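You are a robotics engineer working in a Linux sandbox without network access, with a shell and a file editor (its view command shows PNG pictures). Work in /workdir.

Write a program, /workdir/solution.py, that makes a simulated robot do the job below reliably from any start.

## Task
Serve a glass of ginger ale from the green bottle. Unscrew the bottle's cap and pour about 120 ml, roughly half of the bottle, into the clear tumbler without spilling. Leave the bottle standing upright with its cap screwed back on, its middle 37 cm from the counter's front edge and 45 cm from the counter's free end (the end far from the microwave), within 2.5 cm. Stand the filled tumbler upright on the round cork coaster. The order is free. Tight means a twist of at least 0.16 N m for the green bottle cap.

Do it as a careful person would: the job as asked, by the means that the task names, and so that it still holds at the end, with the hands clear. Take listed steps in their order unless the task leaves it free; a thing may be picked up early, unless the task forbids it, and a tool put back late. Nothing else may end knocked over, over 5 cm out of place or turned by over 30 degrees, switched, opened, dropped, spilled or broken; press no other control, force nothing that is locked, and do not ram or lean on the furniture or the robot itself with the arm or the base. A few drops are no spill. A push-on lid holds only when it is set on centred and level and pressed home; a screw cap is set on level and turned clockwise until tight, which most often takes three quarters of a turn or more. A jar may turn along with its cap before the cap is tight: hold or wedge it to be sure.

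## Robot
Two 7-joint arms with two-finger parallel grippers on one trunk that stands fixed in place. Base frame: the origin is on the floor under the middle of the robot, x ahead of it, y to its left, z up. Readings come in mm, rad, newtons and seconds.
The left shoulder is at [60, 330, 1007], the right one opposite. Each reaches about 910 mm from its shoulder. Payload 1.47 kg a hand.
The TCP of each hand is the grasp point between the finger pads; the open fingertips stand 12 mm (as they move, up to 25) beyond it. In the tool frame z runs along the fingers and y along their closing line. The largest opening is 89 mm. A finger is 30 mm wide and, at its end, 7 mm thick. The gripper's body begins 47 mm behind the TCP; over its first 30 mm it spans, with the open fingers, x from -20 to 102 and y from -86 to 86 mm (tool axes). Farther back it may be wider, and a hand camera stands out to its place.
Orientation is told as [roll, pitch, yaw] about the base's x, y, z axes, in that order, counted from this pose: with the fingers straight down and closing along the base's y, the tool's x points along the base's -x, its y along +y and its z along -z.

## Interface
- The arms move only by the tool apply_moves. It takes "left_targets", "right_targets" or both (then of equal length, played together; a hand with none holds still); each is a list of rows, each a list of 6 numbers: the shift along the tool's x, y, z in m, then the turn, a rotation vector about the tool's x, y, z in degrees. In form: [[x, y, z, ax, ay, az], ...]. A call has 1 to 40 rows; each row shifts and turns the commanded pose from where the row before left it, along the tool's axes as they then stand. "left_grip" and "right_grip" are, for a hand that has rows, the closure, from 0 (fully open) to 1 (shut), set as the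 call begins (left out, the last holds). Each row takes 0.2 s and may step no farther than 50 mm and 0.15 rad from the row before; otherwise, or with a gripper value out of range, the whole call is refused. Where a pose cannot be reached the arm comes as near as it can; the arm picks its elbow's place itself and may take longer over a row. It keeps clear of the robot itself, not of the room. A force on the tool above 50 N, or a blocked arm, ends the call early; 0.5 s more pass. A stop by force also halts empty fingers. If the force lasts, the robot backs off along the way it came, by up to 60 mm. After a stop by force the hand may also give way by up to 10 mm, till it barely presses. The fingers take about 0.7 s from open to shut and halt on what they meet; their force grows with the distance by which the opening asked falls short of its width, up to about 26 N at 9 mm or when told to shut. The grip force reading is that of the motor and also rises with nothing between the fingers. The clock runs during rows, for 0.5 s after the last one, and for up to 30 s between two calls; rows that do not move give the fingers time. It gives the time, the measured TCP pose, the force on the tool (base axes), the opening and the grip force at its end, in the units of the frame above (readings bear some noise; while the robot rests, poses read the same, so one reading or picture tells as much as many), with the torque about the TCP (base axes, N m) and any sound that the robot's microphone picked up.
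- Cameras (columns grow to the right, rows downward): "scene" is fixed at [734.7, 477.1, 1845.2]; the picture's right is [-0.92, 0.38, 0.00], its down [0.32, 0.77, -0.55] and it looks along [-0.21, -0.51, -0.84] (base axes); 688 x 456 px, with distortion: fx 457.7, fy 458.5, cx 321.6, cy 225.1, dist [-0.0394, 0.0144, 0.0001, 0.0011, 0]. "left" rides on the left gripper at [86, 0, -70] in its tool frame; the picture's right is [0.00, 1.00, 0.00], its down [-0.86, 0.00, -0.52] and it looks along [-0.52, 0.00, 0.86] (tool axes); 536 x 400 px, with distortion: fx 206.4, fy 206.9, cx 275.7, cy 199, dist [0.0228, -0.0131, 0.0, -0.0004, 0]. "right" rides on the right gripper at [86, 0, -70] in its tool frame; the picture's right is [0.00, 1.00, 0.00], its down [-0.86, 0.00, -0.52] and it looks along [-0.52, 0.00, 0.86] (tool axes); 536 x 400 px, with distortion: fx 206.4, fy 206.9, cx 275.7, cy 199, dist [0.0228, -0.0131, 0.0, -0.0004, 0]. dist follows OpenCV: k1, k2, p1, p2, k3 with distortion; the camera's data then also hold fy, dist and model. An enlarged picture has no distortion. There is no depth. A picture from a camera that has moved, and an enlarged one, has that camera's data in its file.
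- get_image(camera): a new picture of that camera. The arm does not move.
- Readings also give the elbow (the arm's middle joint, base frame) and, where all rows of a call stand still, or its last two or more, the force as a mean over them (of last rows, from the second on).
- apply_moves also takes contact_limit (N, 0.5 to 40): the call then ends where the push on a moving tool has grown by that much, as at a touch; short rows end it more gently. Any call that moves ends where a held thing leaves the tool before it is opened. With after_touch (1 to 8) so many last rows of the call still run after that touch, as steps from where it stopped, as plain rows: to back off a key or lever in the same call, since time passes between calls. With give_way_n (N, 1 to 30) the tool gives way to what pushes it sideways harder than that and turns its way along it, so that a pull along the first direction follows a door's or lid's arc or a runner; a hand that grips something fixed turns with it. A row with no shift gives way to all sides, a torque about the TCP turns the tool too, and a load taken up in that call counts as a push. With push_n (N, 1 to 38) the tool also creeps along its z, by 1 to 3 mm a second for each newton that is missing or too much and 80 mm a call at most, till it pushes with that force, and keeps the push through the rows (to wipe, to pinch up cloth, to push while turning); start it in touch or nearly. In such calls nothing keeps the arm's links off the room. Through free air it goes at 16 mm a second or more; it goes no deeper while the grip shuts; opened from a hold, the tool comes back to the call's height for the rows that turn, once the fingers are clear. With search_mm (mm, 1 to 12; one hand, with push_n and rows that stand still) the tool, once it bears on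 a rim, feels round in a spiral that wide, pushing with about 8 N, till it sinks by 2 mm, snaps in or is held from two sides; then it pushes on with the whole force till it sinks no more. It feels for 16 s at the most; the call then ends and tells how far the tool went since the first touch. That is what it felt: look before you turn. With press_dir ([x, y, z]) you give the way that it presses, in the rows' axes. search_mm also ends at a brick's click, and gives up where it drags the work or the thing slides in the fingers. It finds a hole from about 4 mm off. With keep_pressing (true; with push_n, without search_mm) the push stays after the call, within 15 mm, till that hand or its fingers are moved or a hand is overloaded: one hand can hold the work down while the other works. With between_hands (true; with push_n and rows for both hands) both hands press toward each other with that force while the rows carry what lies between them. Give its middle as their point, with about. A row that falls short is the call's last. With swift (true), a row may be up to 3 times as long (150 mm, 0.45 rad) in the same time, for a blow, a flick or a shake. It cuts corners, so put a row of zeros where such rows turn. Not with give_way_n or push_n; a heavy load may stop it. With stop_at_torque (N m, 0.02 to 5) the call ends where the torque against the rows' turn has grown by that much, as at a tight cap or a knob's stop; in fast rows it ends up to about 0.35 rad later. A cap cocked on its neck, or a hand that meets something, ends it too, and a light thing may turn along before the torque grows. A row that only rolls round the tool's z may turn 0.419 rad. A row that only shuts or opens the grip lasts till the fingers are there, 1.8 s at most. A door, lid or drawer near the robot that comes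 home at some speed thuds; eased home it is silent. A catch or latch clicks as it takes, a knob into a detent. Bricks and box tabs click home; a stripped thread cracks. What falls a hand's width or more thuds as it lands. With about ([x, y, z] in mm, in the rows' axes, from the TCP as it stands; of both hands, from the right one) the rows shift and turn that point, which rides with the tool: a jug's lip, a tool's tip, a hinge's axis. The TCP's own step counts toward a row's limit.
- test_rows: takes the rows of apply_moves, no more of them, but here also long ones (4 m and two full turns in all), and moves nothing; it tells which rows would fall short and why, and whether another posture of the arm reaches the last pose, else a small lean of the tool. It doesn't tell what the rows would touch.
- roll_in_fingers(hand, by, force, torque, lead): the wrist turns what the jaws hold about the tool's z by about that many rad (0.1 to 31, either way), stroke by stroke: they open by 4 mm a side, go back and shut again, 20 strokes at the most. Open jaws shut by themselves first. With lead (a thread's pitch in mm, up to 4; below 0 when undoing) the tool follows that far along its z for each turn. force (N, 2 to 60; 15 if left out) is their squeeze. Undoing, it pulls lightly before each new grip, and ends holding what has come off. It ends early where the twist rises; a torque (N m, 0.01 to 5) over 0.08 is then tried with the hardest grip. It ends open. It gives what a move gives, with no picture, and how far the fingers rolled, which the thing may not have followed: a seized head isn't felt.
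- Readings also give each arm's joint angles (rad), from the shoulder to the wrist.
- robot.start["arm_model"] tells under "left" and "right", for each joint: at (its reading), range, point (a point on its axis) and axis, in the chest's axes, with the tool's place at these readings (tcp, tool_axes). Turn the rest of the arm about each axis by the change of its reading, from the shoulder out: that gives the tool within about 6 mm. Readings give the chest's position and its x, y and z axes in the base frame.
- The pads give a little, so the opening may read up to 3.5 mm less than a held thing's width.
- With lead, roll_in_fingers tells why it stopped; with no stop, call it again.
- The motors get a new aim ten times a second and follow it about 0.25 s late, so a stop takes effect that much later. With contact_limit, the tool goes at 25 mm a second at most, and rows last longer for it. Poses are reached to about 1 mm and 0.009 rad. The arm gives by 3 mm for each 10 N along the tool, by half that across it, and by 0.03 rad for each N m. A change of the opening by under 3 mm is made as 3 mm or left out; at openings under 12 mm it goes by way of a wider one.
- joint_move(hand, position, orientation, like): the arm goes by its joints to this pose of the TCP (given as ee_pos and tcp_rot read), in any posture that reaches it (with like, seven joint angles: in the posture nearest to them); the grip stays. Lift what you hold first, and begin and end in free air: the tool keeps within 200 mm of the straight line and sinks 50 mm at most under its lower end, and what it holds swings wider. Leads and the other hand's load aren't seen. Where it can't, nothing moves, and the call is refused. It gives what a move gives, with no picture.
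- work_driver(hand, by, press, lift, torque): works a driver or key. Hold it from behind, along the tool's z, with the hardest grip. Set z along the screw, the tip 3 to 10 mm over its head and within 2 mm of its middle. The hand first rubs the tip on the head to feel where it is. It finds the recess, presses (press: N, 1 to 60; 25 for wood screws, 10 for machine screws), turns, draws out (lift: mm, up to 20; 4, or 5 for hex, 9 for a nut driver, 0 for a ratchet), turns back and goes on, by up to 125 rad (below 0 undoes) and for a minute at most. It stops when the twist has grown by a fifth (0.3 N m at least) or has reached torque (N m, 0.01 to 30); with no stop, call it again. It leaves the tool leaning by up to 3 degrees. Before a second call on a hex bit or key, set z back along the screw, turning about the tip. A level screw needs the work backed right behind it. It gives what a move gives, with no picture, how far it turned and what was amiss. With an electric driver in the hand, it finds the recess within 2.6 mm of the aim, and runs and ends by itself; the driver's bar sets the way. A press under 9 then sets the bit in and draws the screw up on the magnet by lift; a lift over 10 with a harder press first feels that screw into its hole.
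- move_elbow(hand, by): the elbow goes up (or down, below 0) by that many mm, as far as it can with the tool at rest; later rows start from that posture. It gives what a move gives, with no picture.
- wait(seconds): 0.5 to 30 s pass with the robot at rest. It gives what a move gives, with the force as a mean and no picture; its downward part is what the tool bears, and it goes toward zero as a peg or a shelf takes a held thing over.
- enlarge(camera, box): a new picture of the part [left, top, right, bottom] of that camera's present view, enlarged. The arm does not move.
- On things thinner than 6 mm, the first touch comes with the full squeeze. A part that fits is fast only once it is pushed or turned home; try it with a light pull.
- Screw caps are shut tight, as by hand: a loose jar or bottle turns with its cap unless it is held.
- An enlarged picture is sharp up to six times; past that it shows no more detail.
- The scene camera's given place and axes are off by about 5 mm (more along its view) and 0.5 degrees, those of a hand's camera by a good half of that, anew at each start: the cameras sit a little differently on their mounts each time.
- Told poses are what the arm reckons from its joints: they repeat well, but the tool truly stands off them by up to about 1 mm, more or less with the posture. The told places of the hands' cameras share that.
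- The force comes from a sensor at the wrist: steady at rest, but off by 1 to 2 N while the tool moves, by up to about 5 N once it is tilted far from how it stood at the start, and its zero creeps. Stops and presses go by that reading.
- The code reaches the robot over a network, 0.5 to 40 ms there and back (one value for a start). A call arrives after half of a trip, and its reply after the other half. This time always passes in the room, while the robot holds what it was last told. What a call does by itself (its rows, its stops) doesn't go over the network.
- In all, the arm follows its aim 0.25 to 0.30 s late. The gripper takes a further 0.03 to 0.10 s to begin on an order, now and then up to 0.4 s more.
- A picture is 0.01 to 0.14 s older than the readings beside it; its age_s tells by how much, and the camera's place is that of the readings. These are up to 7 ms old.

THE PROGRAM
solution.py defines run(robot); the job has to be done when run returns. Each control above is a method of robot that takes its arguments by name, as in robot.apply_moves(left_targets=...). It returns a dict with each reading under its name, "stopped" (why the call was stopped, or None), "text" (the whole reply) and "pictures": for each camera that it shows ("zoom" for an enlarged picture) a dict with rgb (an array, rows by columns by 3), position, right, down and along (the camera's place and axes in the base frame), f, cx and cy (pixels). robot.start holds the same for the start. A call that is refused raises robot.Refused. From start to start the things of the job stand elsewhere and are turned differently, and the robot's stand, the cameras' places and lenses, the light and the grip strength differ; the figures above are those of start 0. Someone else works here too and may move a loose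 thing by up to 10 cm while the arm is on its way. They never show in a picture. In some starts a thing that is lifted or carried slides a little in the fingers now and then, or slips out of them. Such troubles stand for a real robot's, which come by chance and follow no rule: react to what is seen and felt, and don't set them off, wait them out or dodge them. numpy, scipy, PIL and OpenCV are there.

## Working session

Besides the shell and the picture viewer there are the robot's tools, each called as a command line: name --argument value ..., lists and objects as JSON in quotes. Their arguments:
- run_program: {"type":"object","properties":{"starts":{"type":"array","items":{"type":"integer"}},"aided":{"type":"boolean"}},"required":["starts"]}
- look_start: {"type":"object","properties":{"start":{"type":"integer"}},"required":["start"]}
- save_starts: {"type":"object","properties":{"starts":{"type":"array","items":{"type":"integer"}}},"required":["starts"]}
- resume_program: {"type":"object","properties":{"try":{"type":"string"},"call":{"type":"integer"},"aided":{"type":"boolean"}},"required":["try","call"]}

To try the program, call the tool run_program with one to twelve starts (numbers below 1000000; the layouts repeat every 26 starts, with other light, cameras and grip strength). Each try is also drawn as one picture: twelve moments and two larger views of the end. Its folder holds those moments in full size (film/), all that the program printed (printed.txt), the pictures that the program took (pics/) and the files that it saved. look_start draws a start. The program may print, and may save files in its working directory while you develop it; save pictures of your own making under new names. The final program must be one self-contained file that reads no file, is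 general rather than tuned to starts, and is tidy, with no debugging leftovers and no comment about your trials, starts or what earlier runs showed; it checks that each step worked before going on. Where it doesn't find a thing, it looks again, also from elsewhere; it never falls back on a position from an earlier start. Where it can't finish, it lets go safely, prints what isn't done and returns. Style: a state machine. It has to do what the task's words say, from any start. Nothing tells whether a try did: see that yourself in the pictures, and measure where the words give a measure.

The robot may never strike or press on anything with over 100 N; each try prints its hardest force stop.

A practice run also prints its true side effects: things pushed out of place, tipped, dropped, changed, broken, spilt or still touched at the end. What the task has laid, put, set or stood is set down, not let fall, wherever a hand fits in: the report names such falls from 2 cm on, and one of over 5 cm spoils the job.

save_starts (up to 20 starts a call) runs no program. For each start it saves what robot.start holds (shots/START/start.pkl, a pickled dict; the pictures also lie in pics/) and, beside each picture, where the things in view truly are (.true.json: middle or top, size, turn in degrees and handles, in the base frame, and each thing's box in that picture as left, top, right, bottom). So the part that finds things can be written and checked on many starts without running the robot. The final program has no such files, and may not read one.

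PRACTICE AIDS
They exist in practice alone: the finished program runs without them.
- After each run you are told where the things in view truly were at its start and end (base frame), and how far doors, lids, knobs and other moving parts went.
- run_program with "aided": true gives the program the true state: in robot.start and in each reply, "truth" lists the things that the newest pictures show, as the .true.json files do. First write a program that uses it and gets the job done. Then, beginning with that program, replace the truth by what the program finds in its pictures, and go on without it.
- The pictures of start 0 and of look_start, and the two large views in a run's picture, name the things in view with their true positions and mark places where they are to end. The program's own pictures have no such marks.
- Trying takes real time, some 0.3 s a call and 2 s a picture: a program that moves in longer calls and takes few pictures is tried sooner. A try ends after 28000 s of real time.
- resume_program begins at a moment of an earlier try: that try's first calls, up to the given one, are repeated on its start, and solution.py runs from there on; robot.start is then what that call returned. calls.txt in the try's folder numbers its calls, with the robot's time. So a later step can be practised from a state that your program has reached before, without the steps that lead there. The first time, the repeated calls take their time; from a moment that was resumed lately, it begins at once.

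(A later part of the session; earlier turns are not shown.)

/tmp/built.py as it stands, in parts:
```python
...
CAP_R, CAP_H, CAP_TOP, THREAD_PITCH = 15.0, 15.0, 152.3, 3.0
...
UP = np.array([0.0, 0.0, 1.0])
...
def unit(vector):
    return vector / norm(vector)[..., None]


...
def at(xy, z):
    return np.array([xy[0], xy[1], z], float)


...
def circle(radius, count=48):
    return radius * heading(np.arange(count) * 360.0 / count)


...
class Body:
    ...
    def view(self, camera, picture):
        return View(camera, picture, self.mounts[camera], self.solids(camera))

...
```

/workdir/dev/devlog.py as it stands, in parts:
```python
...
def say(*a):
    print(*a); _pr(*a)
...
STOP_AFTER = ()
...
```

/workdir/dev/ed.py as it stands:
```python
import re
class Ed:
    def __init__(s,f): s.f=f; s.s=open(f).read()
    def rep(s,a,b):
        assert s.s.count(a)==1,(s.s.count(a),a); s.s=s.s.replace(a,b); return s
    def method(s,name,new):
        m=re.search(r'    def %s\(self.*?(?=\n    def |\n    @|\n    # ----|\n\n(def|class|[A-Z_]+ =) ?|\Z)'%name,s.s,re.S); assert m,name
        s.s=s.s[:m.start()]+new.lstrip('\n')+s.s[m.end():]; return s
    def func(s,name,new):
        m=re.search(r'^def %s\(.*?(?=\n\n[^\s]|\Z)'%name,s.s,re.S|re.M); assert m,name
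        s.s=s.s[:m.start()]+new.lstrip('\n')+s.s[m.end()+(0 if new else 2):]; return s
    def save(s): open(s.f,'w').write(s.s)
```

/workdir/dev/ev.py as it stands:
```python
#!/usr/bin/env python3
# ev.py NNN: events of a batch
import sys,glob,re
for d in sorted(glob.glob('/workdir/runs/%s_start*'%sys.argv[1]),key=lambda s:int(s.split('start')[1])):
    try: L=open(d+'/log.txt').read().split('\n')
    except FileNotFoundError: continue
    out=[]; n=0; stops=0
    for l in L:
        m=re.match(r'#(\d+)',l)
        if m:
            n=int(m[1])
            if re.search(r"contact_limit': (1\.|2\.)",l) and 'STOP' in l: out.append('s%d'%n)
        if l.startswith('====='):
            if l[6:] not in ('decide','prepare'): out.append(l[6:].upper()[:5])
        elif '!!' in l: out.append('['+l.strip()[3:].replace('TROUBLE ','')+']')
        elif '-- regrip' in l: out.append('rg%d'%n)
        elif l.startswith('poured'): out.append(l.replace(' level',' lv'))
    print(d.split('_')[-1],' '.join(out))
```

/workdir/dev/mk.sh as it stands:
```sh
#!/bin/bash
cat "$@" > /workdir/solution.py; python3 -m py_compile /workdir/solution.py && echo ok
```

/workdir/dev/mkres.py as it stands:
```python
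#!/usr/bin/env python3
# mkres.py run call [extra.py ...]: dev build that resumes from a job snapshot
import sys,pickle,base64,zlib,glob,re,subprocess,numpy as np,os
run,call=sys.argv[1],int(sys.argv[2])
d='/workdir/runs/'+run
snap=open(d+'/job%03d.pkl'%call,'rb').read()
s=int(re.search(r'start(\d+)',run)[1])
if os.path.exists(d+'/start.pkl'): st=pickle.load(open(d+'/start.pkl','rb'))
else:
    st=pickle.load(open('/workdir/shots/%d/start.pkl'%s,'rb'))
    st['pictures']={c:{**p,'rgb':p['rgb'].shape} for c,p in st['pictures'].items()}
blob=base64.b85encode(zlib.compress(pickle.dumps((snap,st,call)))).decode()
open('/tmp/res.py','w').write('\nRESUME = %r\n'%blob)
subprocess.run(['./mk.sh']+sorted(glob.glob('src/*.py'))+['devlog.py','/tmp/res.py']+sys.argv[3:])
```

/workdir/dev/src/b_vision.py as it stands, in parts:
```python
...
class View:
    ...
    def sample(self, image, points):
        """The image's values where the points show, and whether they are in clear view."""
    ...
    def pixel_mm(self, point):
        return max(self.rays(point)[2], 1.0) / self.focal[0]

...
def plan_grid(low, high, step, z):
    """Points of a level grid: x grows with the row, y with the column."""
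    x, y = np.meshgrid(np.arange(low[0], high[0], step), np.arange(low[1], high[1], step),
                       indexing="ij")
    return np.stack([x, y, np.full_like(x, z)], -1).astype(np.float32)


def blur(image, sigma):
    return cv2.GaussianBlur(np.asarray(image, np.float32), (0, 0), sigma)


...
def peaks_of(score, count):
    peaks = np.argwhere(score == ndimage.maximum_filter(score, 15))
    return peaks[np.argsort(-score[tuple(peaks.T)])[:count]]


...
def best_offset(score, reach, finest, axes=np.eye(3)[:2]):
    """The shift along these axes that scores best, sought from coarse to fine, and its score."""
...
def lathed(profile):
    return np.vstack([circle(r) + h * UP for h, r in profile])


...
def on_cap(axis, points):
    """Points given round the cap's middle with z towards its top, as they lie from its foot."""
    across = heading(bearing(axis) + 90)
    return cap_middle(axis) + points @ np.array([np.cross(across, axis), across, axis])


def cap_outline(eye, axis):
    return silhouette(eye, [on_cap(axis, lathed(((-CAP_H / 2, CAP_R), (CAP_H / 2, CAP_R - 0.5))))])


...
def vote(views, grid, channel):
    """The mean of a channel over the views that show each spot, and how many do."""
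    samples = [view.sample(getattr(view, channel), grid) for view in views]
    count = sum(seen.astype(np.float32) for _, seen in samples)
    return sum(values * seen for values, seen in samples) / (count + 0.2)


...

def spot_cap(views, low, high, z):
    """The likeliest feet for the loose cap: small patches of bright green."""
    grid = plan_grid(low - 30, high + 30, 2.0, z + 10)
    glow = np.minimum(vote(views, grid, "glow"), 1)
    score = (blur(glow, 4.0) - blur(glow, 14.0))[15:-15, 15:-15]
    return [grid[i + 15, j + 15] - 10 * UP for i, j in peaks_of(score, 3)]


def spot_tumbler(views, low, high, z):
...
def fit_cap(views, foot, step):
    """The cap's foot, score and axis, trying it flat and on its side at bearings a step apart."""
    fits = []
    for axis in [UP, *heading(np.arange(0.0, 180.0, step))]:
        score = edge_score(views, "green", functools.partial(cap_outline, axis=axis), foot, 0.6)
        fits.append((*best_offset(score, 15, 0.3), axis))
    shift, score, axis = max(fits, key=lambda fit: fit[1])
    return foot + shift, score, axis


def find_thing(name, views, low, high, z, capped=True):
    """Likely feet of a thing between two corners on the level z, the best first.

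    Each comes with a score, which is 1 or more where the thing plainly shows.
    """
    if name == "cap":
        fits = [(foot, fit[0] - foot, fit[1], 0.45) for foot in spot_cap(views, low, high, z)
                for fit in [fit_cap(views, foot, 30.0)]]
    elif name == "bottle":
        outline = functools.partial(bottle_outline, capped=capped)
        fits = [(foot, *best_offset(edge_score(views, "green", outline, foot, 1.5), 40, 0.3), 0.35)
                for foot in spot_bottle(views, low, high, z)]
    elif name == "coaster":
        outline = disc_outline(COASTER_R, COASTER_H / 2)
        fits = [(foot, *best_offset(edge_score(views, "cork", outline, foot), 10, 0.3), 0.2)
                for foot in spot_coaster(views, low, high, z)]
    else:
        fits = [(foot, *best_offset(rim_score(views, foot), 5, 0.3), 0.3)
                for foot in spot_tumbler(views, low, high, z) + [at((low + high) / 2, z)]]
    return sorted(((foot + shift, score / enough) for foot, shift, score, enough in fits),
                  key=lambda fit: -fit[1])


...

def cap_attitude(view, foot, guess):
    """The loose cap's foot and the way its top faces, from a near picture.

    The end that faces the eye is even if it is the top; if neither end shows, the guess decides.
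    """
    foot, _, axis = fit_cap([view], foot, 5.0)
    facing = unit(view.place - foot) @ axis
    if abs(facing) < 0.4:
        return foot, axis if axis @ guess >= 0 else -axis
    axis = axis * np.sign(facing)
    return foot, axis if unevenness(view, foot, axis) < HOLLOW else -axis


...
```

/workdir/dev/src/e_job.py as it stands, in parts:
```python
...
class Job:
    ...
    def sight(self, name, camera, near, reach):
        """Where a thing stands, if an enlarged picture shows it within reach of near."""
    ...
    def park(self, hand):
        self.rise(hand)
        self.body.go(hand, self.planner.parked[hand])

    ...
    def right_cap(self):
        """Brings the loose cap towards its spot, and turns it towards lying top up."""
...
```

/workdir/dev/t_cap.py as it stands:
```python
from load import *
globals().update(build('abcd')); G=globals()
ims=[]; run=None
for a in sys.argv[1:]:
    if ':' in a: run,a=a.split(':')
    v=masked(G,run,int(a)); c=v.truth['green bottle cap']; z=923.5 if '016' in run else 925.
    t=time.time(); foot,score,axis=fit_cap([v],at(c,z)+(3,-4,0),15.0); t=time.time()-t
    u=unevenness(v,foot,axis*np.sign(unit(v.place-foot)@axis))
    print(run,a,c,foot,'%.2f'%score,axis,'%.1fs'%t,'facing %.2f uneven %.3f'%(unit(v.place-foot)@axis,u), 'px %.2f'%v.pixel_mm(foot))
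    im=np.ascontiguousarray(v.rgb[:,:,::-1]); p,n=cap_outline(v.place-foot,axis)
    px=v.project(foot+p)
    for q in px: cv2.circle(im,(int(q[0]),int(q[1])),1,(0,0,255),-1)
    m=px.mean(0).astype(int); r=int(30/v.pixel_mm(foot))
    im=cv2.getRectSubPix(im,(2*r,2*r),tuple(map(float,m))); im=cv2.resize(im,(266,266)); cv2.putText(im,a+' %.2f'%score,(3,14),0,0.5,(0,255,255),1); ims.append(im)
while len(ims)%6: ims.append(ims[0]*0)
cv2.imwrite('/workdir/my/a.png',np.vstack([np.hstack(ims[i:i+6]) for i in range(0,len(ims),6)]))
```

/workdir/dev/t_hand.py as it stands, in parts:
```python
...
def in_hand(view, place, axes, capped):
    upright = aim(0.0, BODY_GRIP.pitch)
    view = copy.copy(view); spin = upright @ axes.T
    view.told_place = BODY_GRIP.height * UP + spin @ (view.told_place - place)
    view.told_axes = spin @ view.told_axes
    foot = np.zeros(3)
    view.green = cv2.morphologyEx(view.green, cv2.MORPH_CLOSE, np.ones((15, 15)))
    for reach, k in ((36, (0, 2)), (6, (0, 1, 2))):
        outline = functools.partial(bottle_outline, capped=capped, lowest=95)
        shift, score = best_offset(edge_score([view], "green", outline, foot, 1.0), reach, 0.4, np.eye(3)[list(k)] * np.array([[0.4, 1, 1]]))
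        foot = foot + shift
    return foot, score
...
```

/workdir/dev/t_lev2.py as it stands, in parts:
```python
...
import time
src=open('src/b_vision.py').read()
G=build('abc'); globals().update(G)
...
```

View /workdir/my/a.png

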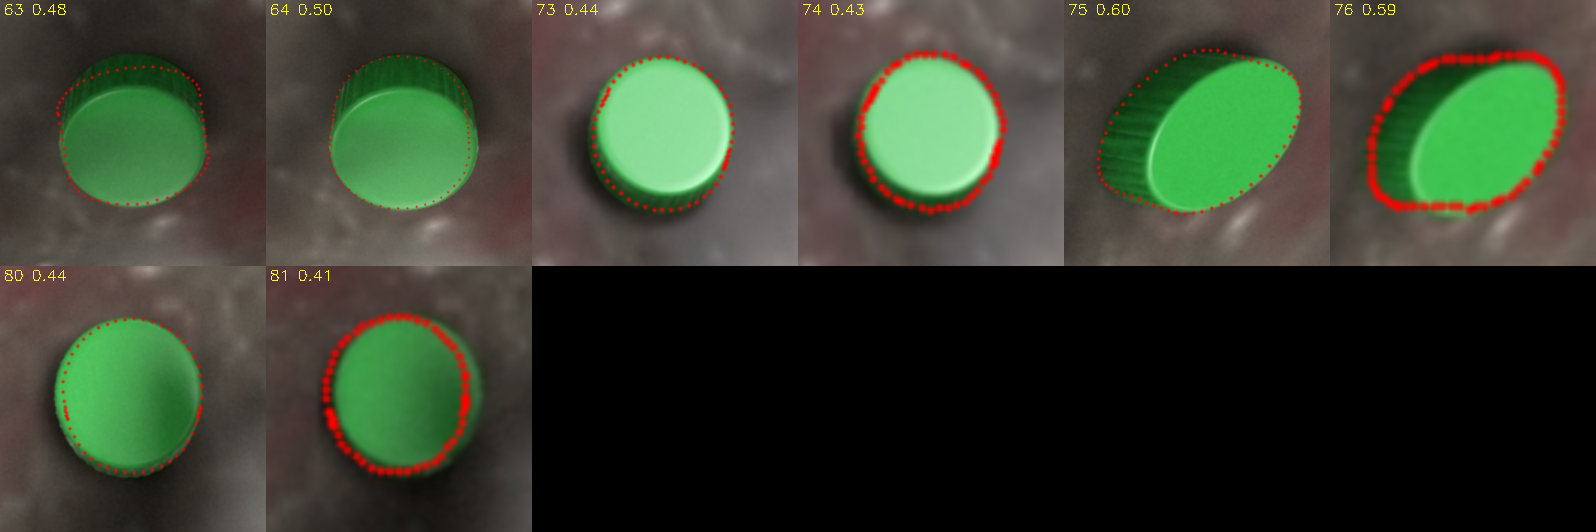

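```bash
cd /workdir/dev; python3 - <<'P'
from ed import Ed
e=Ed('src/b_vision.py')
e.rep("lathed(((-CAP_H / 2, CAP_R), (CAP_H / 2, CAP_R - 0.5)))","lathed([(h, CAP_R + 0.4) for h in (-CAP_H / 2, CAP_H / 2)])")
e.rep("foot, 0.6)\n        fits.append","foot, 1.0)\n        fits.append")
e.rep("fit[1], 0.45)","fit[1], 0.4)")
e.save()
P
python3 t_cap.py 016_start0:63 64 73 74 75 76 80 81; ls /workdir/runs/016_start0/job*; tail -8 /workdir/runs/016_start0/calls.txt | cut -c1-100
cat > x4.py <<'P'

def experiment(j, n):
    global STOP_AFTER, cap_attitude
    b, w = j.body, j.world
    def far():
        c = _TR['green bottle cap']; foot = at(c, w.top)
        for cam in ('scene', 'left'):
            j.sight('cap', cam, foot + (6, -8, 0), 25)
    real = cap_attitude
    def fake(view, foot, guess):
        r = real(view, foot, guess); say('att', r, 'guess', guess, _TR['green bottle cap'])
        return r[0] * 0 + at(_TR['green bottle cap'], w.top), guess
    cap_attitude = fake
    w.cap_axis = -UP
    for k in range(4):
        if k == 2: w.cap_axis = -w.cap_axis
        try: j.right_cap()
        except Trouble as e:
            say('T', e); break
        say('axis now', w.cap_axis, j.cap_way.hand)
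        j.park('left'); j.park('right'); far()
P
sed -i "s#if os.path.exists(d+'/start.pkl')#if not os.path.exists(d+'/start.pkl'): d=([os.path.dirname(f) for f in sorted(glob.glob('/workdir/runs/*_start%d/start.pkl'%s))] or [d])[-1]\nif os.path.exists(d+'/start.pkl')#" mkres.py; ./mkres.py 016_start0 76 x4.py
```

```text
016_start0 63 [534. 285. 932.] [534.77 284.21 923.5 ] 0.88 [0. 0. 1.] 0.5s facing 0.86 uneven 0.009 px 0.24
016_start0 64 [534. 285. 932.] [534.77 284.21 923.5 ] 0.89 [0. 0. 1.] 0.5s facing 0.86 uneven 0.008 px 0.17
016_start0 73 [534. 285. 932.] [534.21 287.21 923.5 ] 0.86 [0. 0. 1.] 0.4s facing 0.96 uneven 0.009 px 0.34
016_start0 74 [534. 285. 932.] [534.21 286.79 923.5 ] 0.75 [0. 0. 1.] 0.4s facing 0.96 uneven 0.009 px 0.64
016_start0 75 [534. 285. 932.] [533.79 284.21 923.5 ] 0.92 [0. 0. 1.] 0.4s facing 0.77 uneven 0.004 px 0.28
016_start0 76 [534. 285. 932.] [533.79 284.   923.5 ] 0.82 [0. 0. 1.] 0.3s facing 0.77 uneven 0.006 px 0.79
016_start0 80 [534. 285. 932.] [533.06 285.71 923.5 ] 0.88 [0. 0. 1.] 0.4s facing 0.98 uneven 0.021 px 0.26
016_start0 81 [534. 285. 932.] [533.44 285.71 923.5 ] 0.66 [0. 0. 1.] 0.4s facing 0.98 uneven 0.016 px 0.67
/workdir/runs/016_start0/job038.pkl
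/workdir/runs/016_start0/job048.pkl
/workdir/runs/016_start0/job076.pkl
74 211.1 s enlarge
75 211.8 s enlarge
76 212.1 s enlarge
77 217.3 s joint_move
78 220.6 s joint_move
79 222.1 s apply_moves
80 222.1 s enlarge
81 222.4 s enlarge
ok
```

resume_program --try "016_start0" --call 76 --aided true

```text
start 0: the program ran to its end; ended at 329 s after 81 calls; force stops 0; side effects: none; picture: runs/017_start0/film.png
truly, at the start (base frame, mm): green bottle middle [699.0, -309.0, 999.0], turned -24.0 degrees; tumbler middle [545.0, -47.0, 971.0], turned 110.0 degrees; counter top top [685.0, -30.0, 925.0], turned 0.0 degrees; coaster middle [438.0, 301.0, 928.0], turned -22.0 degrees
truly, at the end (base frame, mm): green bottle middle [429.0, 180.0, 999.0], turned 28.0 degrees; tumbler middle [545.0, -47.0, 971.0], turned 110.0 degrees; counter top top [685.0, -30.0, 925.0], turned 0.0 degrees; coaster middle [438.0, 301.0, 928.0], turned -22.0 degrees; green bottle cap middle [610.0, 286.0, 932.0], turned 79.0 degrees
att (array([533.02, 285.45, 923.47]), array([0., 0., 1.])) guess [-0. -0. -1.] [534. 285. 932.]
att (array([538.58, 292.97, 923.  ]), array([-0., -1., -0.])) guess [-0.  1. -0.] [539. 288. 940.]
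axis now [-0.  1. -0.] left
att (array([538.5 , 288.92, 923.47]), array([0., 1., 0.])) guess [-0.  1. -0.] [539. 288. 940.]
att (array([540.27, 359.02, 923.  ]), array([-0., -0., -1.])) guess [-0.  0.  1.] [540. 355. 932.]
axis now [-0.  0.  1.] left
att (array([540.  , 355.15, 923.47]), array([0., 0., 1.])) guess [ 0. -0. -1.] [540. 355. 932.]
att (array([543.5 , 361.79, 923.  ]), array([-0., -1., -0.])) guess [ 0.02  1.   -0.  ] [544. 357. 940.]
axis now [ 0.02  1.   -0.  ] left
att (array([544.65, 354.71, 923.47]), array([0., 1., 0.])) guess [ 0.02  1.   -0.  ] [544. 357. 940.]
att (array([611.56, 286.79, 923.  ]), array([0., 0., 1.])) guess [0. 0. 1.] [610. 286. 932.]
axis now [0. 0. 1.] left
end t=329 real=810 calls=157 setbacks=0 ['the pour (0 ml are in the tumbler)', 'the cap is not tight on the bottle', 'the bottle is not at its place', 'the tumbler is not on the coaster']
```

```bash
cd /workdir/dev; grep -n "truth green bottle cap\|attitude\|find cap" /workdir/runs/017_start0/log.txt | cut -c1-150 | head -80; N=$(ls /workdir/runs/017_start0/v* | sed 's/.*\/v0*//; s/_.*//' | sort -n | uniq | tail -n +2 | tr '\n' ' '); echo $N; python3 t_cap.py 017_start0:$N
```

```text
5:      truth green bottle cap [534. 285. 932.] {'yaw': 29.0, 'tilt': 0, 'foot_top_z': [925.0, 940.0]}
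11:      find cap 1 [([533.0, 285.4, 923.5], 2.23)]
13:      attitude (array([533.02, 285.45, 923.47]), array([0., 0., 1.])) uneven 0.021
19:      truth green bottle cap [540. 288. 949.] {'yaw': 0.0, 'tilt': 90, 'foot_top_z': [928.0, 970.0]}
21:      truth green bottle cap [540. 288. 940.] {'yaw': 0.0, 'tilt': 90, 'foot_top_z': [919.0, 961.0]}
25:      find cap 1 [([538.8, 296.9, 923.0], 1.1)]
27:      attitude (array([538.58, 292.97, 923.  ]), array([-0., -1., -0.])) uneven 0.007
35:      find cap 1 [([539.5, 290.5, 923.5], 2.15), ([551.9, 236.9, 923.5], 0.0)]
37:      find cap 1 [([539.6, 287.4, 923.5], 2.31)]
43:      find cap 1 [([538.9, 289.3, 923.5], 2.19)]
45:      attitude (array([538.5 , 288.92, 923.47]), array([0., 1., 0.])) uneven 0.051
50:      truth green bottle cap [538. 288. 941.] {'yaw': 0.0, 'tilt': 90, 'foot_top_z': [921.0, 962.0]}
52:      truth green bottle cap [541. 356. 942.] {'yaw': -27.0, 'tilt': 180, 'foot_top_z': [934.0, 950.0]}
54:      truth green bottle cap [541. 356. 939.] {'yaw': -27.0, 'tilt': 180, 'foot_top_z': [931.0, 946.0]}
56:      truth green bottle cap [540. 355. 932.] {'yaw': -28.0, 'tilt': 180, 'foot_top_z': [925.0, 940.0]}
59:      find cap 1 [([540.1, 359.2, 923.0], 2.11)]
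61:      attitude (array([540.27, 359.02, 923.  ]), array([-0., -0., -1.])) uneven 0.055
69:      find cap 1 [([540.7, 357.6, 923.5], 1.91)]
71:      find cap 1 [([540.6, 354.5, 923.5], 2.29)]
77:      find cap 1 [([540.0, 354.9, 923.5], 2.13)]
79:      attitude (array([540.  , 355.15, 923.47]), array([0., 0., 1.])) uneven 0.035
84:      truth green bottle cap [541. 355. 933.] {'yaw': -27.0, 'tilt': 180, 'foot_top_z': [925.0, 940.0]}
86:      truth green bottle cap [539. 358. 949.] {'yaw': -2.0, 'tilt': 90, 'foot_top_z': [930.0, 968.0]}
88:      truth green bottle cap [540. 357. 940.] {'yaw': -2.0, 'tilt': 90, 'foot_top_z': [921.0, 960.0]}
90:      truth green bottle cap [544. 357. 940.] {'yaw': -1.0, 'tilt': 90, 'foot_top_z': [924.0, 957.0]}
93:      find cap 1 [([543.5, 361.8, 923.0], 2.08), ([544.8, 368.9, 923.0], 1.05)]
95:      attitude (array([543.5 , 361.79, 923.  ]), array([-0., -1., -0.])) uneven 0.029
103:      find cap 1 [([544.3, 359.5, 923.5], 2.14), ([556.9, 305.9, 923.5], 0.0)]
105:      find cap 1 [([544.2, 356.4, 923.5], 2.29)]
111:      find cap 1 [([545.2, 347.8, 923.5], 1.12)]
113:      attitude (array([544.65, 354.71, 923.47]), array([0., 1., 0.])) uneven 0.011
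118:      truth green bottle cap [544. 358. 941.] {'yaw': -2.0, 'tilt': 90, 'foot_top_z': [924.0, 959.0]}
120:      truth green bottle cap [610. 286. 941.] {'yaw': 79.0, 'tilt': 0, 'foot_top_z': [934.0, 949.0]}
122:      truth green bottle cap [610. 286. 933.] {'yaw': 79.0, 'tilt': 0, 'foot_top_z': [925.0, 940.0]}
126:      find cap 1 [([611.6, 287.0, 923.0], 2.22)]
128:      attitude (array([611.56, 286.79, 923.  ]), array([0., 0., 1.])) uneven 0.016
136:      find cap 1 [([610.8, 288.4, 923.5], 2.15)]
138:      find cap 1 [([610.8, 285.9, 923.5], 2.31)]
81 82 90 91 96 97 101 102 110 111 116 117 121 122 130 131 136 137 141 142 150 151 156 157
017_start0 81 [534. 285. 932.] [532.85 285.71 925.  ] 0.89 [0. 0. 1.] 0.4s facing 0.98 uneven 0.021 px 0.25
017_start0 82 [534. 285. 932.] [532.85 285.71 925.  ] 0.90 [0. 0. 1.] 0.3s facing 0.98 uneven 0.022 px 0.17
017_start0 90 [539. 288. 940.] [538.65 290.21 925.  ] 0.87 [0. 1. 0.] 0.3s facing -0.79 uneven 0.009 px 0.20
017_start0 91 [539. 288. 940.] [538.65 290.21 925.  ] 0.88 [0. 1. 0.] 0.5s facing -0.79 uneven 0.009 px 0.14
017_start0 96 [539. 288. 940.] [539.94 290.73 925.  ] 0.85 [0. 1. 0.] 0.4s facing 0.20 uneven 0.045 px 0.34
017_start0 97 [539. 288. 940.] [539.  288.5 925. ] 0.92 [0. 1. 0.] 0.3s facing 0.59 uneven 0.051 px 0.27
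017_start0 101 [539. 288. 940.] [538.79 289.44 925.  ] 0.87 [0. 1. 0.] 0.4s facing 0.18 uneven 0.060 px 0.25
017_start0 102 [539. 288. 940.] [538.65 289.27 925.  ] 0.88 [0. 1. 0.] 0.4s facing 0.17 uneven 0.055 px 0.17
017_start0 110 [540. 355. 932.] [540.   356.65 925.  ] 0.88 [0. 0. 1.] 0.4s facing 0.62 uneven 0.056 px 0.19
017_start0 111 [540. 355. 932.] [540.21 356.44 925.  ] 0.88 [0. 0. 1.] 0.5s facing 0.62 uneven 0.057 px 0.14
017_start0 116 [540. 355. 932.] [541.15 357.77 925.  ] 0.75 [0. 0. 1.] 0.3s facing 0.97 uneven 0.187 px 0.33
017_start0 117 [540. 355. 932.] [540.21 355.29 925.  ] 0.91 [0. 0. 1.] 0.3s facing 0.84 uneven 0.085 px 0.27
017_start0 121 [540. 355. 932.] [539.79 355.15 925.  ] 0.86 [0. 0. 1.] 0.3s facing 0.98 uneven 0.041 px 0.26
017_start0 122 [540. 355. 932.] [539.79 355.15 925.  ] 0.89 [0. 0. 1.] 0.3s facing 0.98 uneven 0.042 px 0.17
017_start0 130 [544. 357. 940.] [543.23 359.   925.  ] 0.87 [0. 1. 0.] 0.3s facing -0.79 uneven 0.031 px 0.20
017_start0 131 [544. 357. 940.] [543.23 359.   925.  ] 0.87 [0. 1. 0.] 0.4s facing -0.79 uneven 0.032 px 0.14
017_start0 136 [544. 357. 940.] [544.56 359.77 925.  ] 0.84 [0. 1. 0.] 0.3s facing 0.13 uneven 0.014 px 0.33
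017_start0 137 [544. 357. 940.] [543.65 357.29 925.  ] 0.91 [0. 1. 0.] 0.3s facing 0.47 uneven 0.011 px 0.28
017_start0 141 [544. 357. 940.] [544.94 357.29 925.  ] 0.89 [0. 1. 0.] 0.3s facing 0.80 uneven 0.011 px 0.20
017_start0 142 [544. 357. 940.] [544.77 356.94 925.  ] 0.89 [0. 1. 0.] 0.3s facing 0.80 uneven 0.012 px 0.14
017_start0 150 [610. 286. 932.] [611.71 286.71 925.  ] 0.89 [0. 0. 1.] 0.3s facing 0.99 uneven 0.017 px 0.25
017_start0 151 [610. 286. 932.] [611.71 286.71 925.  ] 0.89 [0. 0. 1.] 0.3s facing 0.99 uneven 0.016 px 0.17
017_start0 156 [610. 286. 932.] [610.94 288.73 925.  ] 0.86 [0. 0. 1.] 0.3s facing 0.97 uneven 0.007 px 0.33
017_start0 157 [610. 286. 932.] [610.   287.06 925.  ] 0.92 [0. 0. 1.] 0.3s facing 0.74 uneven 0.003 px 0.28
```

View /workdir/my/a.png

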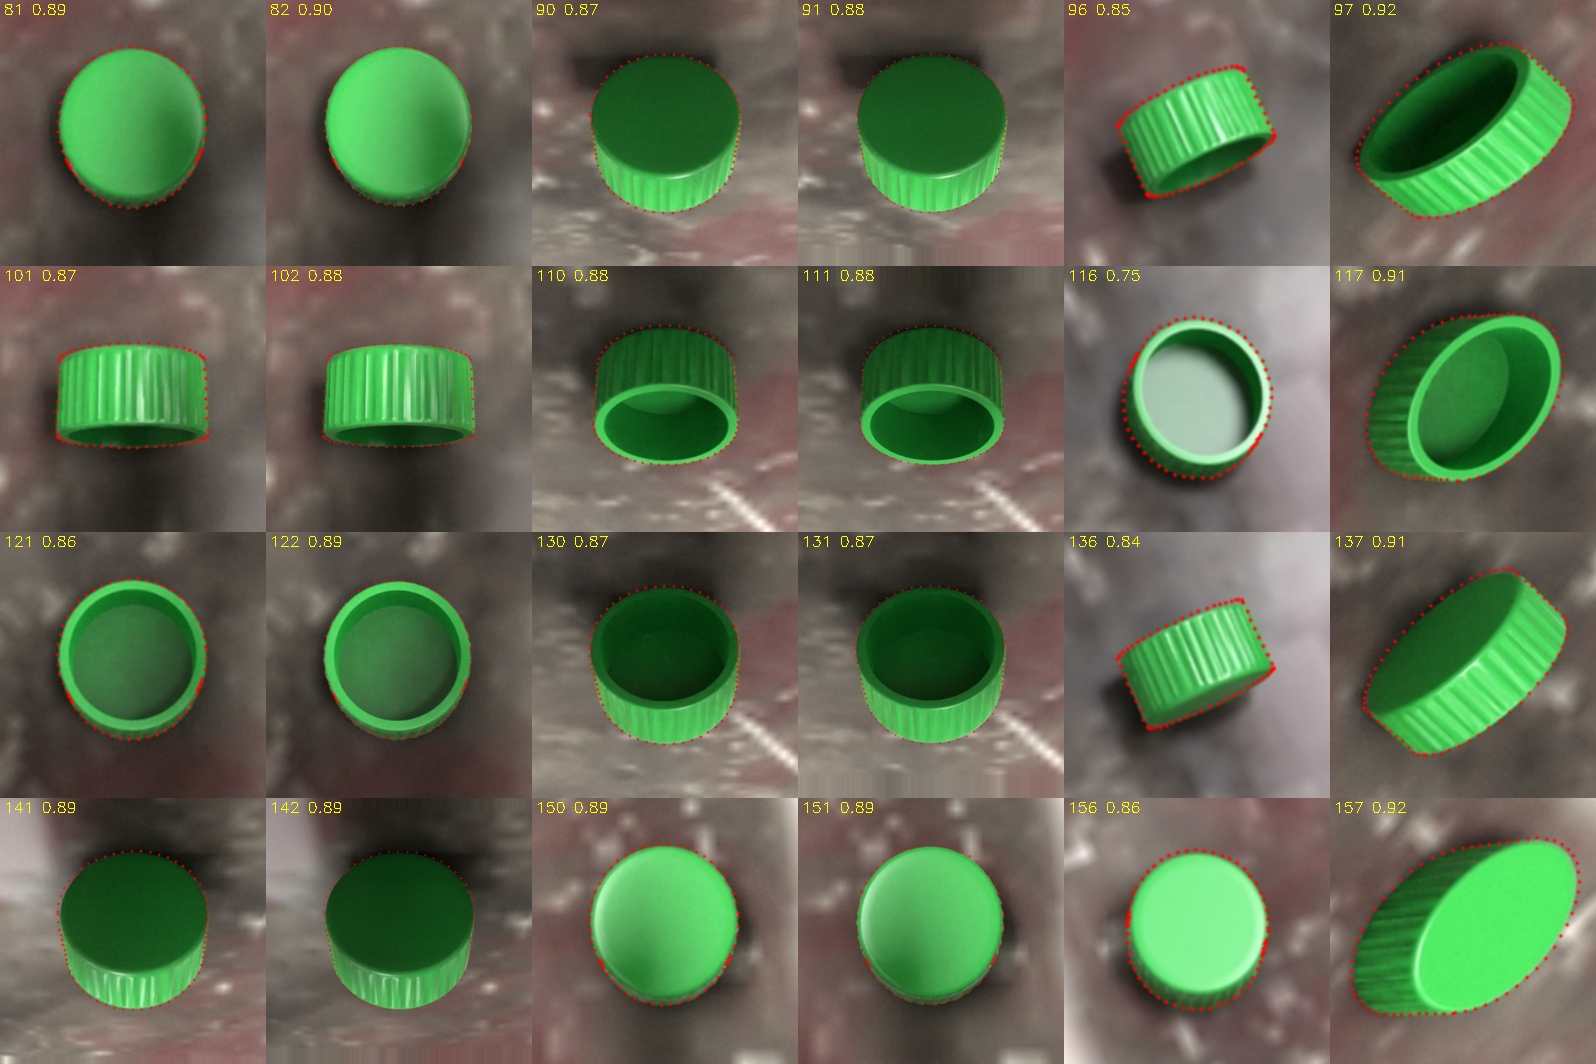

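```bash
cd /workdir/dev; python3 - <<'P'
from ed import Ed
e=Ed('src/b_vision.py')
i=e.s.index('def cap_attitude')
e.s=e.s[:i]+'''def hollowness(view, foot, axis):
    """How much darker this end of the cap is just inside its wall than on it."""
    wall, inside = (view.sample(blur(view.grey, 1.0), foot + on_cap(axis, circle(r) + CAP_H / 2 * UP))[0]
                    for r in (CAP_R - 1.3, CAP_R - 3.7))
    return np.percentile(wall - inside, 30)


def cap_attitude(view, foot, guess):
    """The loose cap's foot and the way its top faces, from a near picture.

    Where neither of its ends faces the eye, the guess tells which is the top.
    """
    foot, _, axis = fit_cap([view], foot, 5.0)
    facing = unit(view.place - foot) @ axis
    if abs(facing) < 0.4:
        return foot, axis if axis @ guess >= 0 else -axis
    axis = axis * np.sign(facing)
    return foot, -axis if hollowness(view, foot, axis) > 0.07 else axis
'''
e.func('spot_cap','''
def spot_cap(views, low, high, z):
    """The likeliest feet for the loose cap: small patches of green."""
    grid = plan_grid(low - 30, high + 30, 2.0, z + 11)
    green = vote(views, grid, "green")
    score = (blur(green, 5.0) - blur(green, 15.0))[15:-15, 15:-15]
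    return [grid[i + 15, j + 15] - 11 * UP for i, j in peaks_of(score, 3)]
''')
e.rep("best_offset(score, 15, 0.3), axis","best_offset(score, 18, 0.3), axis")
e.save()
e=Ed('devlog.py'); e.s=e.s.replace("unevenness","hollowness").replace("uneven ","hollow "); e.save()
e=Ed('t_cap.py'); e.s=e.s.replace("unevenness","hollowness").replace("uneven ","hollow ")
e.rep("'px %.2f'%v.pixel_mm(foot))","'px %.2f'%v.pixel_mm(foot), [(f[:2].round(1).tolist(),round(float(s),2)) for f,s in find_thing('cap',[v],c[:2]-22,c[:2]+29,z-1.5)])"); e.save()
P
python3 t_cap.py 016_start0:63 64 73 75 017_start0:81 82 90 91 96 97 101 102 110 111 116 117 121 122 130 131 136 137 141 142 150 151 156 157
```

```text
016_start0 63 [534. 285. 932.] [534.78 284.18 923.5 ] 0.87 [0. 0. 1.] 1.0s facing 0.86 hollow -0.056 px 0.24 [([534.4, 283.4], 2.11)]
016_start0 64 [534. 285. 932.] [534.78 284.18 923.5 ] 0.88 [0. 0. 1.] 0.5s facing 0.86 hollow -0.061 px 0.17 [([534.3, 283.5], 2.15)]
016_start0 73 [534. 285. 932.] [534.33 287.33 923.5 ] 0.86 [0. 0. 1.] 0.4s facing 0.96 hollow -0.148 px 0.34 [([534.0, 287.0], 2.15)]
016_start0 75 [534. 285. 932.] [533.82 284.18 923.5 ] 0.92 [0. 0. 1.] 0.5s facing 0.77 hollow 0.002 px 0.28 [([534.3, 282.9], 2.29)]
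017_start0 81 [534. 285. 932.] [532.98 285.73 925.  ] 0.89 [0. 0. 1.] 0.5s facing 0.98 hollow -0.056 px 0.25 [([532.9, 285.4], 2.2)]
017_start0 82 [534. 285. 932.] [532.98 285.73 925.  ] 0.90 [0. 0. 1.] 0.6s facing 0.98 hollow -0.054 px 0.17 [([532.9, 285.4], 2.25)]
017_start0 90 [539. 288. 940.] [538.65 290.07 925.  ] 0.87 [0. 1. 0.] 0.5s facing -0.79 hollow -0.020 px 0.20 [([538.7, 292.1], 2.14)]
017_start0 91 [539. 288. 940.] [538.65 290.07 925.  ] 0.87 [0. 1. 0.] 0.6s facing -0.79 hollow -0.013 px 0.14 [([538.7, 292.4], 2.15)]
017_start0 96 [539. 288. 940.] [539.95 290.78 925.  ] 0.85 [0. 1. 0.] 0.5s facing 0.20 hollow 0.159 px 0.34 [([539.7, 290.4], 2.11)]
017_start0 97 [539. 288. 940.] [539.08 288.47 925.  ] 0.92 [0. 1. 0.] 0.5s facing 0.59 hollow 0.061 px 0.27 [([539.5, 287.3], 2.3)]
017_start0 101 [539. 288. 940.] [538.82 289.4  925.  ] 0.87 [0. 1. 0.] 0.5s facing 0.18 hollow 0.323 px 0.25 [([539.0, 289.1], 2.17)]
017_start0 102 [539. 288. 940.] [538.65 289.15 925.  ] 0.88 [0. 1. 0.] 0.5s facing 0.17 hollow 0.303 px 0.17 [([538.6, 288.9], 2.2)]
017_start0 110 [540. 355. 932.] [540.08 356.65 925.  ] 0.88 [0. 0. 1.] 0.5s facing 0.62 hollow 0.797 px 0.19 [([540.0, 358.5], 2.14)]
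017_start0 111 [540. 355. 932.] [540.08 356.4  925.  ] 0.88 [0. 0. 1.] 0.6s facing 0.62 hollow 0.813 px 0.14 [([540.3, 358.4], 2.18)]
017_start0 116 [540. 355. 932.] [541.2  357.78 925.  ] 0.75 [0. 0. 1.] 0.5s facing 0.97 hollow 0.069 px 0.33 [([540.9, 357.5], 1.86)]
017_start0 117 [540. 355. 932.] [540.08 355.3  925.  ] 0.91 [0. 0. 1.] 0.4s facing 0.84 hollow 0.471 px 0.27 [([540.7, 354.3], 2.27)]
017_start0 121 [540. 355. 932.] [539.82 355.27 925.  ] 0.85 [0. 0. 1.] 0.4s facing 0.98 hollow 0.479 px 0.26 [([540.0, 355.0], 2.05)]
017_start0 122 [540. 355. 932.] [539.82 355.27 925.  ] 0.89 [0. 0. 1.] 0.5s facing 0.98 hollow 0.484 px 0.17 [([540.0, 355.0], 2.17)]
017_start0 130 [544. 357. 940.] [543.4  359.07 925.  ] 0.87 [0. 1. 0.] 0.5s facing -0.79 hollow 0.351 px 0.20 [([543.6, 361.1], 2.16)]
017_start0 131 [544. 357. 940.] [543.4  358.82 925.  ] 0.87 [0. 1. 0.] 0.5s facing -0.79 hollow 0.314 px 0.14 [([543.6, 361.1], 2.19)]
017_start0 136 [544. 357. 940.] [544.52 359.78 925.  ] 0.84 [0. 1. 0.] 0.5s facing 0.13 hollow -0.026 px 0.33 [([544.3, 359.4], 2.1)]
017_start0 137 [544. 357. 940.] [543.65 357.27 925.  ] 0.91 [0. 1. 0.] 0.5s facing 0.47 hollow 0.005 px 0.28 [([544.2, 356.3], 2.27)]
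017_start0 141 [544. 357. 940.] [544.95 357.27 925.  ] 0.89 [0. 1. 0.] 0.5s facing 0.80 hollow -0.007 px 0.20 [([544.9, 355.3], 2.19)]
017_start0 142 [544. 357. 940.] [544.78 356.85 925.  ] 0.89 [0. 1. 0.] 0.5s facing 0.80 hollow -0.019 px 0.14 [([544.7, 354.9], 2.2)]
017_start0 150 [610. 286. 932.] [611.62 286.73 925.  ] 0.89 [0. 0. 1.] 0.3s facing 0.99 hollow -0.052 px 0.25 [([611.7, 286.9], 2.21)]
017_start0 151 [610. 286. 932.] [611.62 286.73 925.  ] 0.89 [0. 0. 1.] 0.4s facing 0.99 hollow -0.060 px 0.17 [([611.7, 286.9], 2.24)]
017_start0 156 [610. 286. 932.] [610.95 288.78 925.  ] 0.86 [0. 0. 1.] 0.3s facing 0.97 hollow -0.097 px 0.33 [([610.9, 288.5], 2.13)]
017_start0 157 [610. 286. 932.] [610.08 286.98 925.  ] 0.92 [0. 0. 1.] 0.4s facing 0.74 hollow -0.000 px 0.28 [([610.7, 285.9], 2.31)]
```

```bash
cd /workdir/dev; python3 - <<'P'
from ed import Ed
e=Ed('src/b_vision.py'); e.rep("> 0.07 else axis","> 0.14 else axis").rep("abs(facing) < 0.4","abs(facing) < 0.3").rep("fit[1], 0.4)","fit[1], 0.5)").save()
P
./mk.sh src/*.py devlog.py
```

```text
ok
```

run_program --starts '[1,11,16,17]' --aided true

```text
start 1: the program ran to its end; ended at 483 s after 219 calls; force stops 0; side effects: none; picture: runs/018_start1/film.png
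truly, at the start (base frame, mm): green bottle middle [748.0, -195.0, 999.0], turned -1.0 degrees; tumbler middle [544.0, -180.0, 971.0], turned -122.0 degrees; counter top top [735.0, 120.0, 925.0], turned 0.0 degrees; coaster middle [467.0, 244.0, 928.0], turned 164.0 degrees
truly, at the end (base frame, mm): green bottle middle [755.0, -97.0, 999.0], turned -32.0 degrees; tumbler middle [467.0, 244.0, 977.0], turned -120.0 degrees; counter top top [735.0, 120.0, 925.0], turned 0.0 degrees; coaster middle [467.0, 244.0, 928.0], turned 164.0 degrees; soup can lid middle [550.0, 854.0, 1027.0], turned -10.0 degrees
truly, parts that move: top counter drawer slides from 0 (shut) to 400 (open) mm: 0 at the start, 0 to 0 on the way, 0 at the end
poured 120.9 level 105.0 V0 224.9
end t=482 real=1748 calls=219 setbacks=0 []

start 11: the program ran to its end; ended at 460 s after 200 calls; force stops 0; side effects: none; picture: runs/018_start11/film.png
truly, at the start (base frame, mm): green bottle middle [845.0, -167.0, 999.0], turned -23.0 degrees; tumbler middle [604.0, 12.0, 971.0], turned -10.0 degrees; counter top top [735.0, 320.0, 925.0], turned 0.0 degrees; coaster middle [648.0, 219.0, 928.0], turned -2.0 degrees
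truly, at the end (base frame, mm): green bottle middle [757.0, 99.0, 999.0], turned -2.0 degrees; tumbler middle [647.0, 218.0, 977.0], turned -17.0 degrees; counter top top [735.0, 320.0, 925.0], turned 0.0 degrees; coaster middle [648.0, 219.0, 928.0], turned -2.0 degrees
poured 121.3 level 105.0 V0 221.7
end t=460 real=1513 calls=200 setbacks=1 []

start 16: the program ran to its end; ended at 466 s after 190 calls; force stops 0; side effects: none; picture: runs/018_start16/film.png
truly, at the start (base frame, mm): green bottle middle [897.0, -240.0, 999.0], turned -35.0 degrees; tumbler middle [559.0, -178.0, 971.0], turned -104.0 degrees; counter top top [735.0, 120.0, 925.0], turned 0.0 degrees; coaster middle [801.0, 101.0, 928.0], turned 24.0 degrees
truly, at the end (base frame, mm): green bottle middle [755.0, -98.0, 999.0], turned 8.0 degrees; tumbler middle [802.0, 99.0, 977.0], turned -107.0 degrees; counter top top [735.0, 120.0, 925.0], turned 0.0 degrees; coaster middle [801.0, 101.0, 928.0], turned 24.0 degrees
truly, parts that move: top counter drawer slides from 0 (shut) to 400 (open) mm: 0 at the start, 0 to 0 on the way, 0 at the end
poured 121.4 level 105.0 V0 224.5
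end t=466 real=1518 calls=190 setbacks=0 []

start 17: the program ran to its end; ended at 500 s after 242 calls; force stops 0; side effects: none; picture: runs/018_start17/film.png
truly, at the start (base frame, mm): green bottle middle [690.0, -135.0, 999.0], turned -156.0 degrees; tumbler middle [604.0, -241.0, 971.0], turned -5.0 degrees; counter top top [735.0, 120.0, 925.0], turned 0.0 degrees; coaster middle [621.0, 38.0, 928.0], turned -36.0 degrees
truly, at the end (base frame, mm): green bottle middle [756.0, -99.0, 999.0], turned 176.0 degrees; tumbler middle [620.0, 36.0, 977.0], turned 26.0 degrees; counter top top [735.0, 120.0, 925.0], turned 0.0 degrees; coaster middle [621.0, 40.0, 928.0], turned -36.0 degrees; green bottle cap middle [756.0, -99.0, 1070.0], turned 86.0 degrees; pill bottle cap middle [840.0, 200.0, 1044.0], turned 0.0 degrees; pill bottle middle [840.0, 200.0, 986.0], turned 0.0 degrees; top counter drawer middle [603.0, -220.0, 773.0], slid to 0.0 (shut 0.0, open 400.0); second counter drawer middle [603.0, 380.0, 773.0], slid to 0.0 (shut 0.0, open 400.0)
truly, parts that move: top counter drawer slides from 0 (shut) to 400 (open) mm: 0 at the start, 0 to 0 on the way, 0 at the end; second counter drawer slides from 0 (shut) to 400 (open) mm: 0 at the start, 0 to 0 on the way, 0 at the end
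poured 121.0 level 105.5 V0 226.2
end t=499 real=1642 calls=242 setbacks=7 []
```

```bash
cd /workdir/dev; ./ev.py 018; python3 t_fill.py 018; grep -h "attitude\|neck at\|fingers rolled" /workdir/runs/018_*/log.txt | sed 's/| l p/ /; s/F\[.*STOP//' | cut -c1-220
```

```text
start1 SURVE TRANS TRANS HOLD UNCAP s82 POUR poured 120.9 lv 105.0 V0 224.9 PUT_B rg124 RECAP TRANS TRANS INSPE
start11 SURVE TRANS [#17 transfer the tumbler has moved by 77 mm] RECOV TRANS TRANS HOLD UNCAP s95 POUR poured 121.3 lv 105.0 V0 221.7 PUT_B rg137 RECAP TRANS INSPE
start16 SURVE TRANS TRANS HOLD UNCAP s86 POUR poured 121.4 lv 105.0 V0 224.5 PUT_B rg127 RECAP TRANS INSPE
start17 SURVE TRANS [#38 transfer the tumbler has not touched down] RECOV [#44 recover the tumbler has not touched down] RECOV [#50 recover the tumbler has not touched down] RECOV [#56 recover the tumbler has not touched down] RECOV [#62 recover the tumbler has not touched down] RECOV [#68 recover the tumbler has not touched down] RECOV [#74 recover the tumbler has not touched down] RECOV TRANS HOLD UNCAP s129 POUR poured 121.0 lv 105.5 V0 226.2 PUT_B rg169 RECAP TRANS INSPE
      neck at [490.24  60.61 923.  ]
#78 t=211.1 (207s) roll_in_fingers {'hand': 'left', 'by': -24.0, 'force': 40.0, 'lead': -3.0}  [489.9, 60.6, 1099.2] w30.4  it has come off its thread and is still held ['fingers rolled: -13.631', 'strokes: 6', 'stopped:
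      attitude (array([565.51, 256.02, 923.32]), array([0., 0., 1.])) hollow -0.037
      neck at [491.21  60.58 923.32]
      attitude (array([565.13, 255.9 , 923.32]), array([0., 0., 1.])) hollow -0.019
#150 t=383.0 (175s) roll_in_fingers {'hand': 'left', 'by': 20.0, 'force': 40.0, 'lead': 3.0, 'torque': 0.32}  [491.3, 60.1, 1088.1] w45.2  the twist at the wrist rose to the torque asked for ['fingers rolled: 9.791', 'st
      neck at [521.64 180.92 924.  ]
#91 t=248.3 (184s) roll_in_fingers {'hand': 'left', 'by': -24.0, 'force': 40.0, 'lead': -3.0}  [521.2, 180.7, 1101.5] w30.1  it has come off its thread and is still held ['fingers rolled: -13.631', 'strokes: 6', 'stopped
      attitude (array([536.99, 344.77, 924.02]), array([0., 0., 1.])) hollow -0.105
      neck at [523.67 182.27 924.02]
      attitude (array([537.14, 345.1 , 924.02]), array([0., 0., 1.])) hollow -0.100
#163 t=405.6 (144s) roll_in_fingers {'hand': 'left', 'by': 20.0, 'force': 40.0, 'lead': 3.0, 'torque': 0.32}  [523.2, 180.6, 1089.3] w45.1  the twist at the wrist rose to the torque asked for ['fingers rolled: 9.669', 's
      neck at [520.24 151.95 924.  ]
#82 t=233.2 (185s) roll_in_fingers {'hand': 'left', 'by': -24.0, 'force': 40.0, 'lead': -3.0}  [518.9, 151.9, 1100.7] w29.9  it has come off its thread and is still held ['fingers rolled: -13.631', 'strokes: 6', 'stopped
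      attitude (array([594.96, 287.62, 924.68]), array([0., 0., 1.])) hollow -0.090
      neck at [519.25 152.6  924.68]
      attitude (array([595.09, 287.75, 924.68]), array([0., 0., 1.])) hollow -0.106
#153 t=409.8 (147s) roll_in_fingers {'hand': 'left', 'by': 20.0, 'force': 40.0, 'lead': 3.0, 'torque': 0.32}  [518.9, 152.8, 1091.6] w45.2  the twist at the wrist rose to the torque asked for ['fingers rolled: 9.756', 's
      neck at [492.08  60.64 923.  ]
#125 t=261.4 (178s) roll_in_fingers {'hand': 'left', 'by': -24.0, 'force': 40.0, 'lead': -3.0}  [491.0, 60.8, 1099.7] w30.4  it has come off its thread and is still held ['fingers rolled: -13.631', 'strokes: 6', 'stopped
      attitude (array([565.45, 194.12, 923.99]), array([0., 0., 1.])) hollow -0.128
      neck at [492.97  61.42 923.99]
      attitude (array([565.32, 193.99, 923.99]), array([0., 0., 1.])) hollow -0.124
#195 t=427.7 (145s) roll_in_fingers {'hand': 'left', 'by': 20.0, 'force': 40.0, 'lead': 3.0, 'torque': 0.32}  [493.0, 60.6, 1090.7] w45.1  the twist at the wrist rose to the torque asked for ['fingers rolled: 9.756', 'st
```

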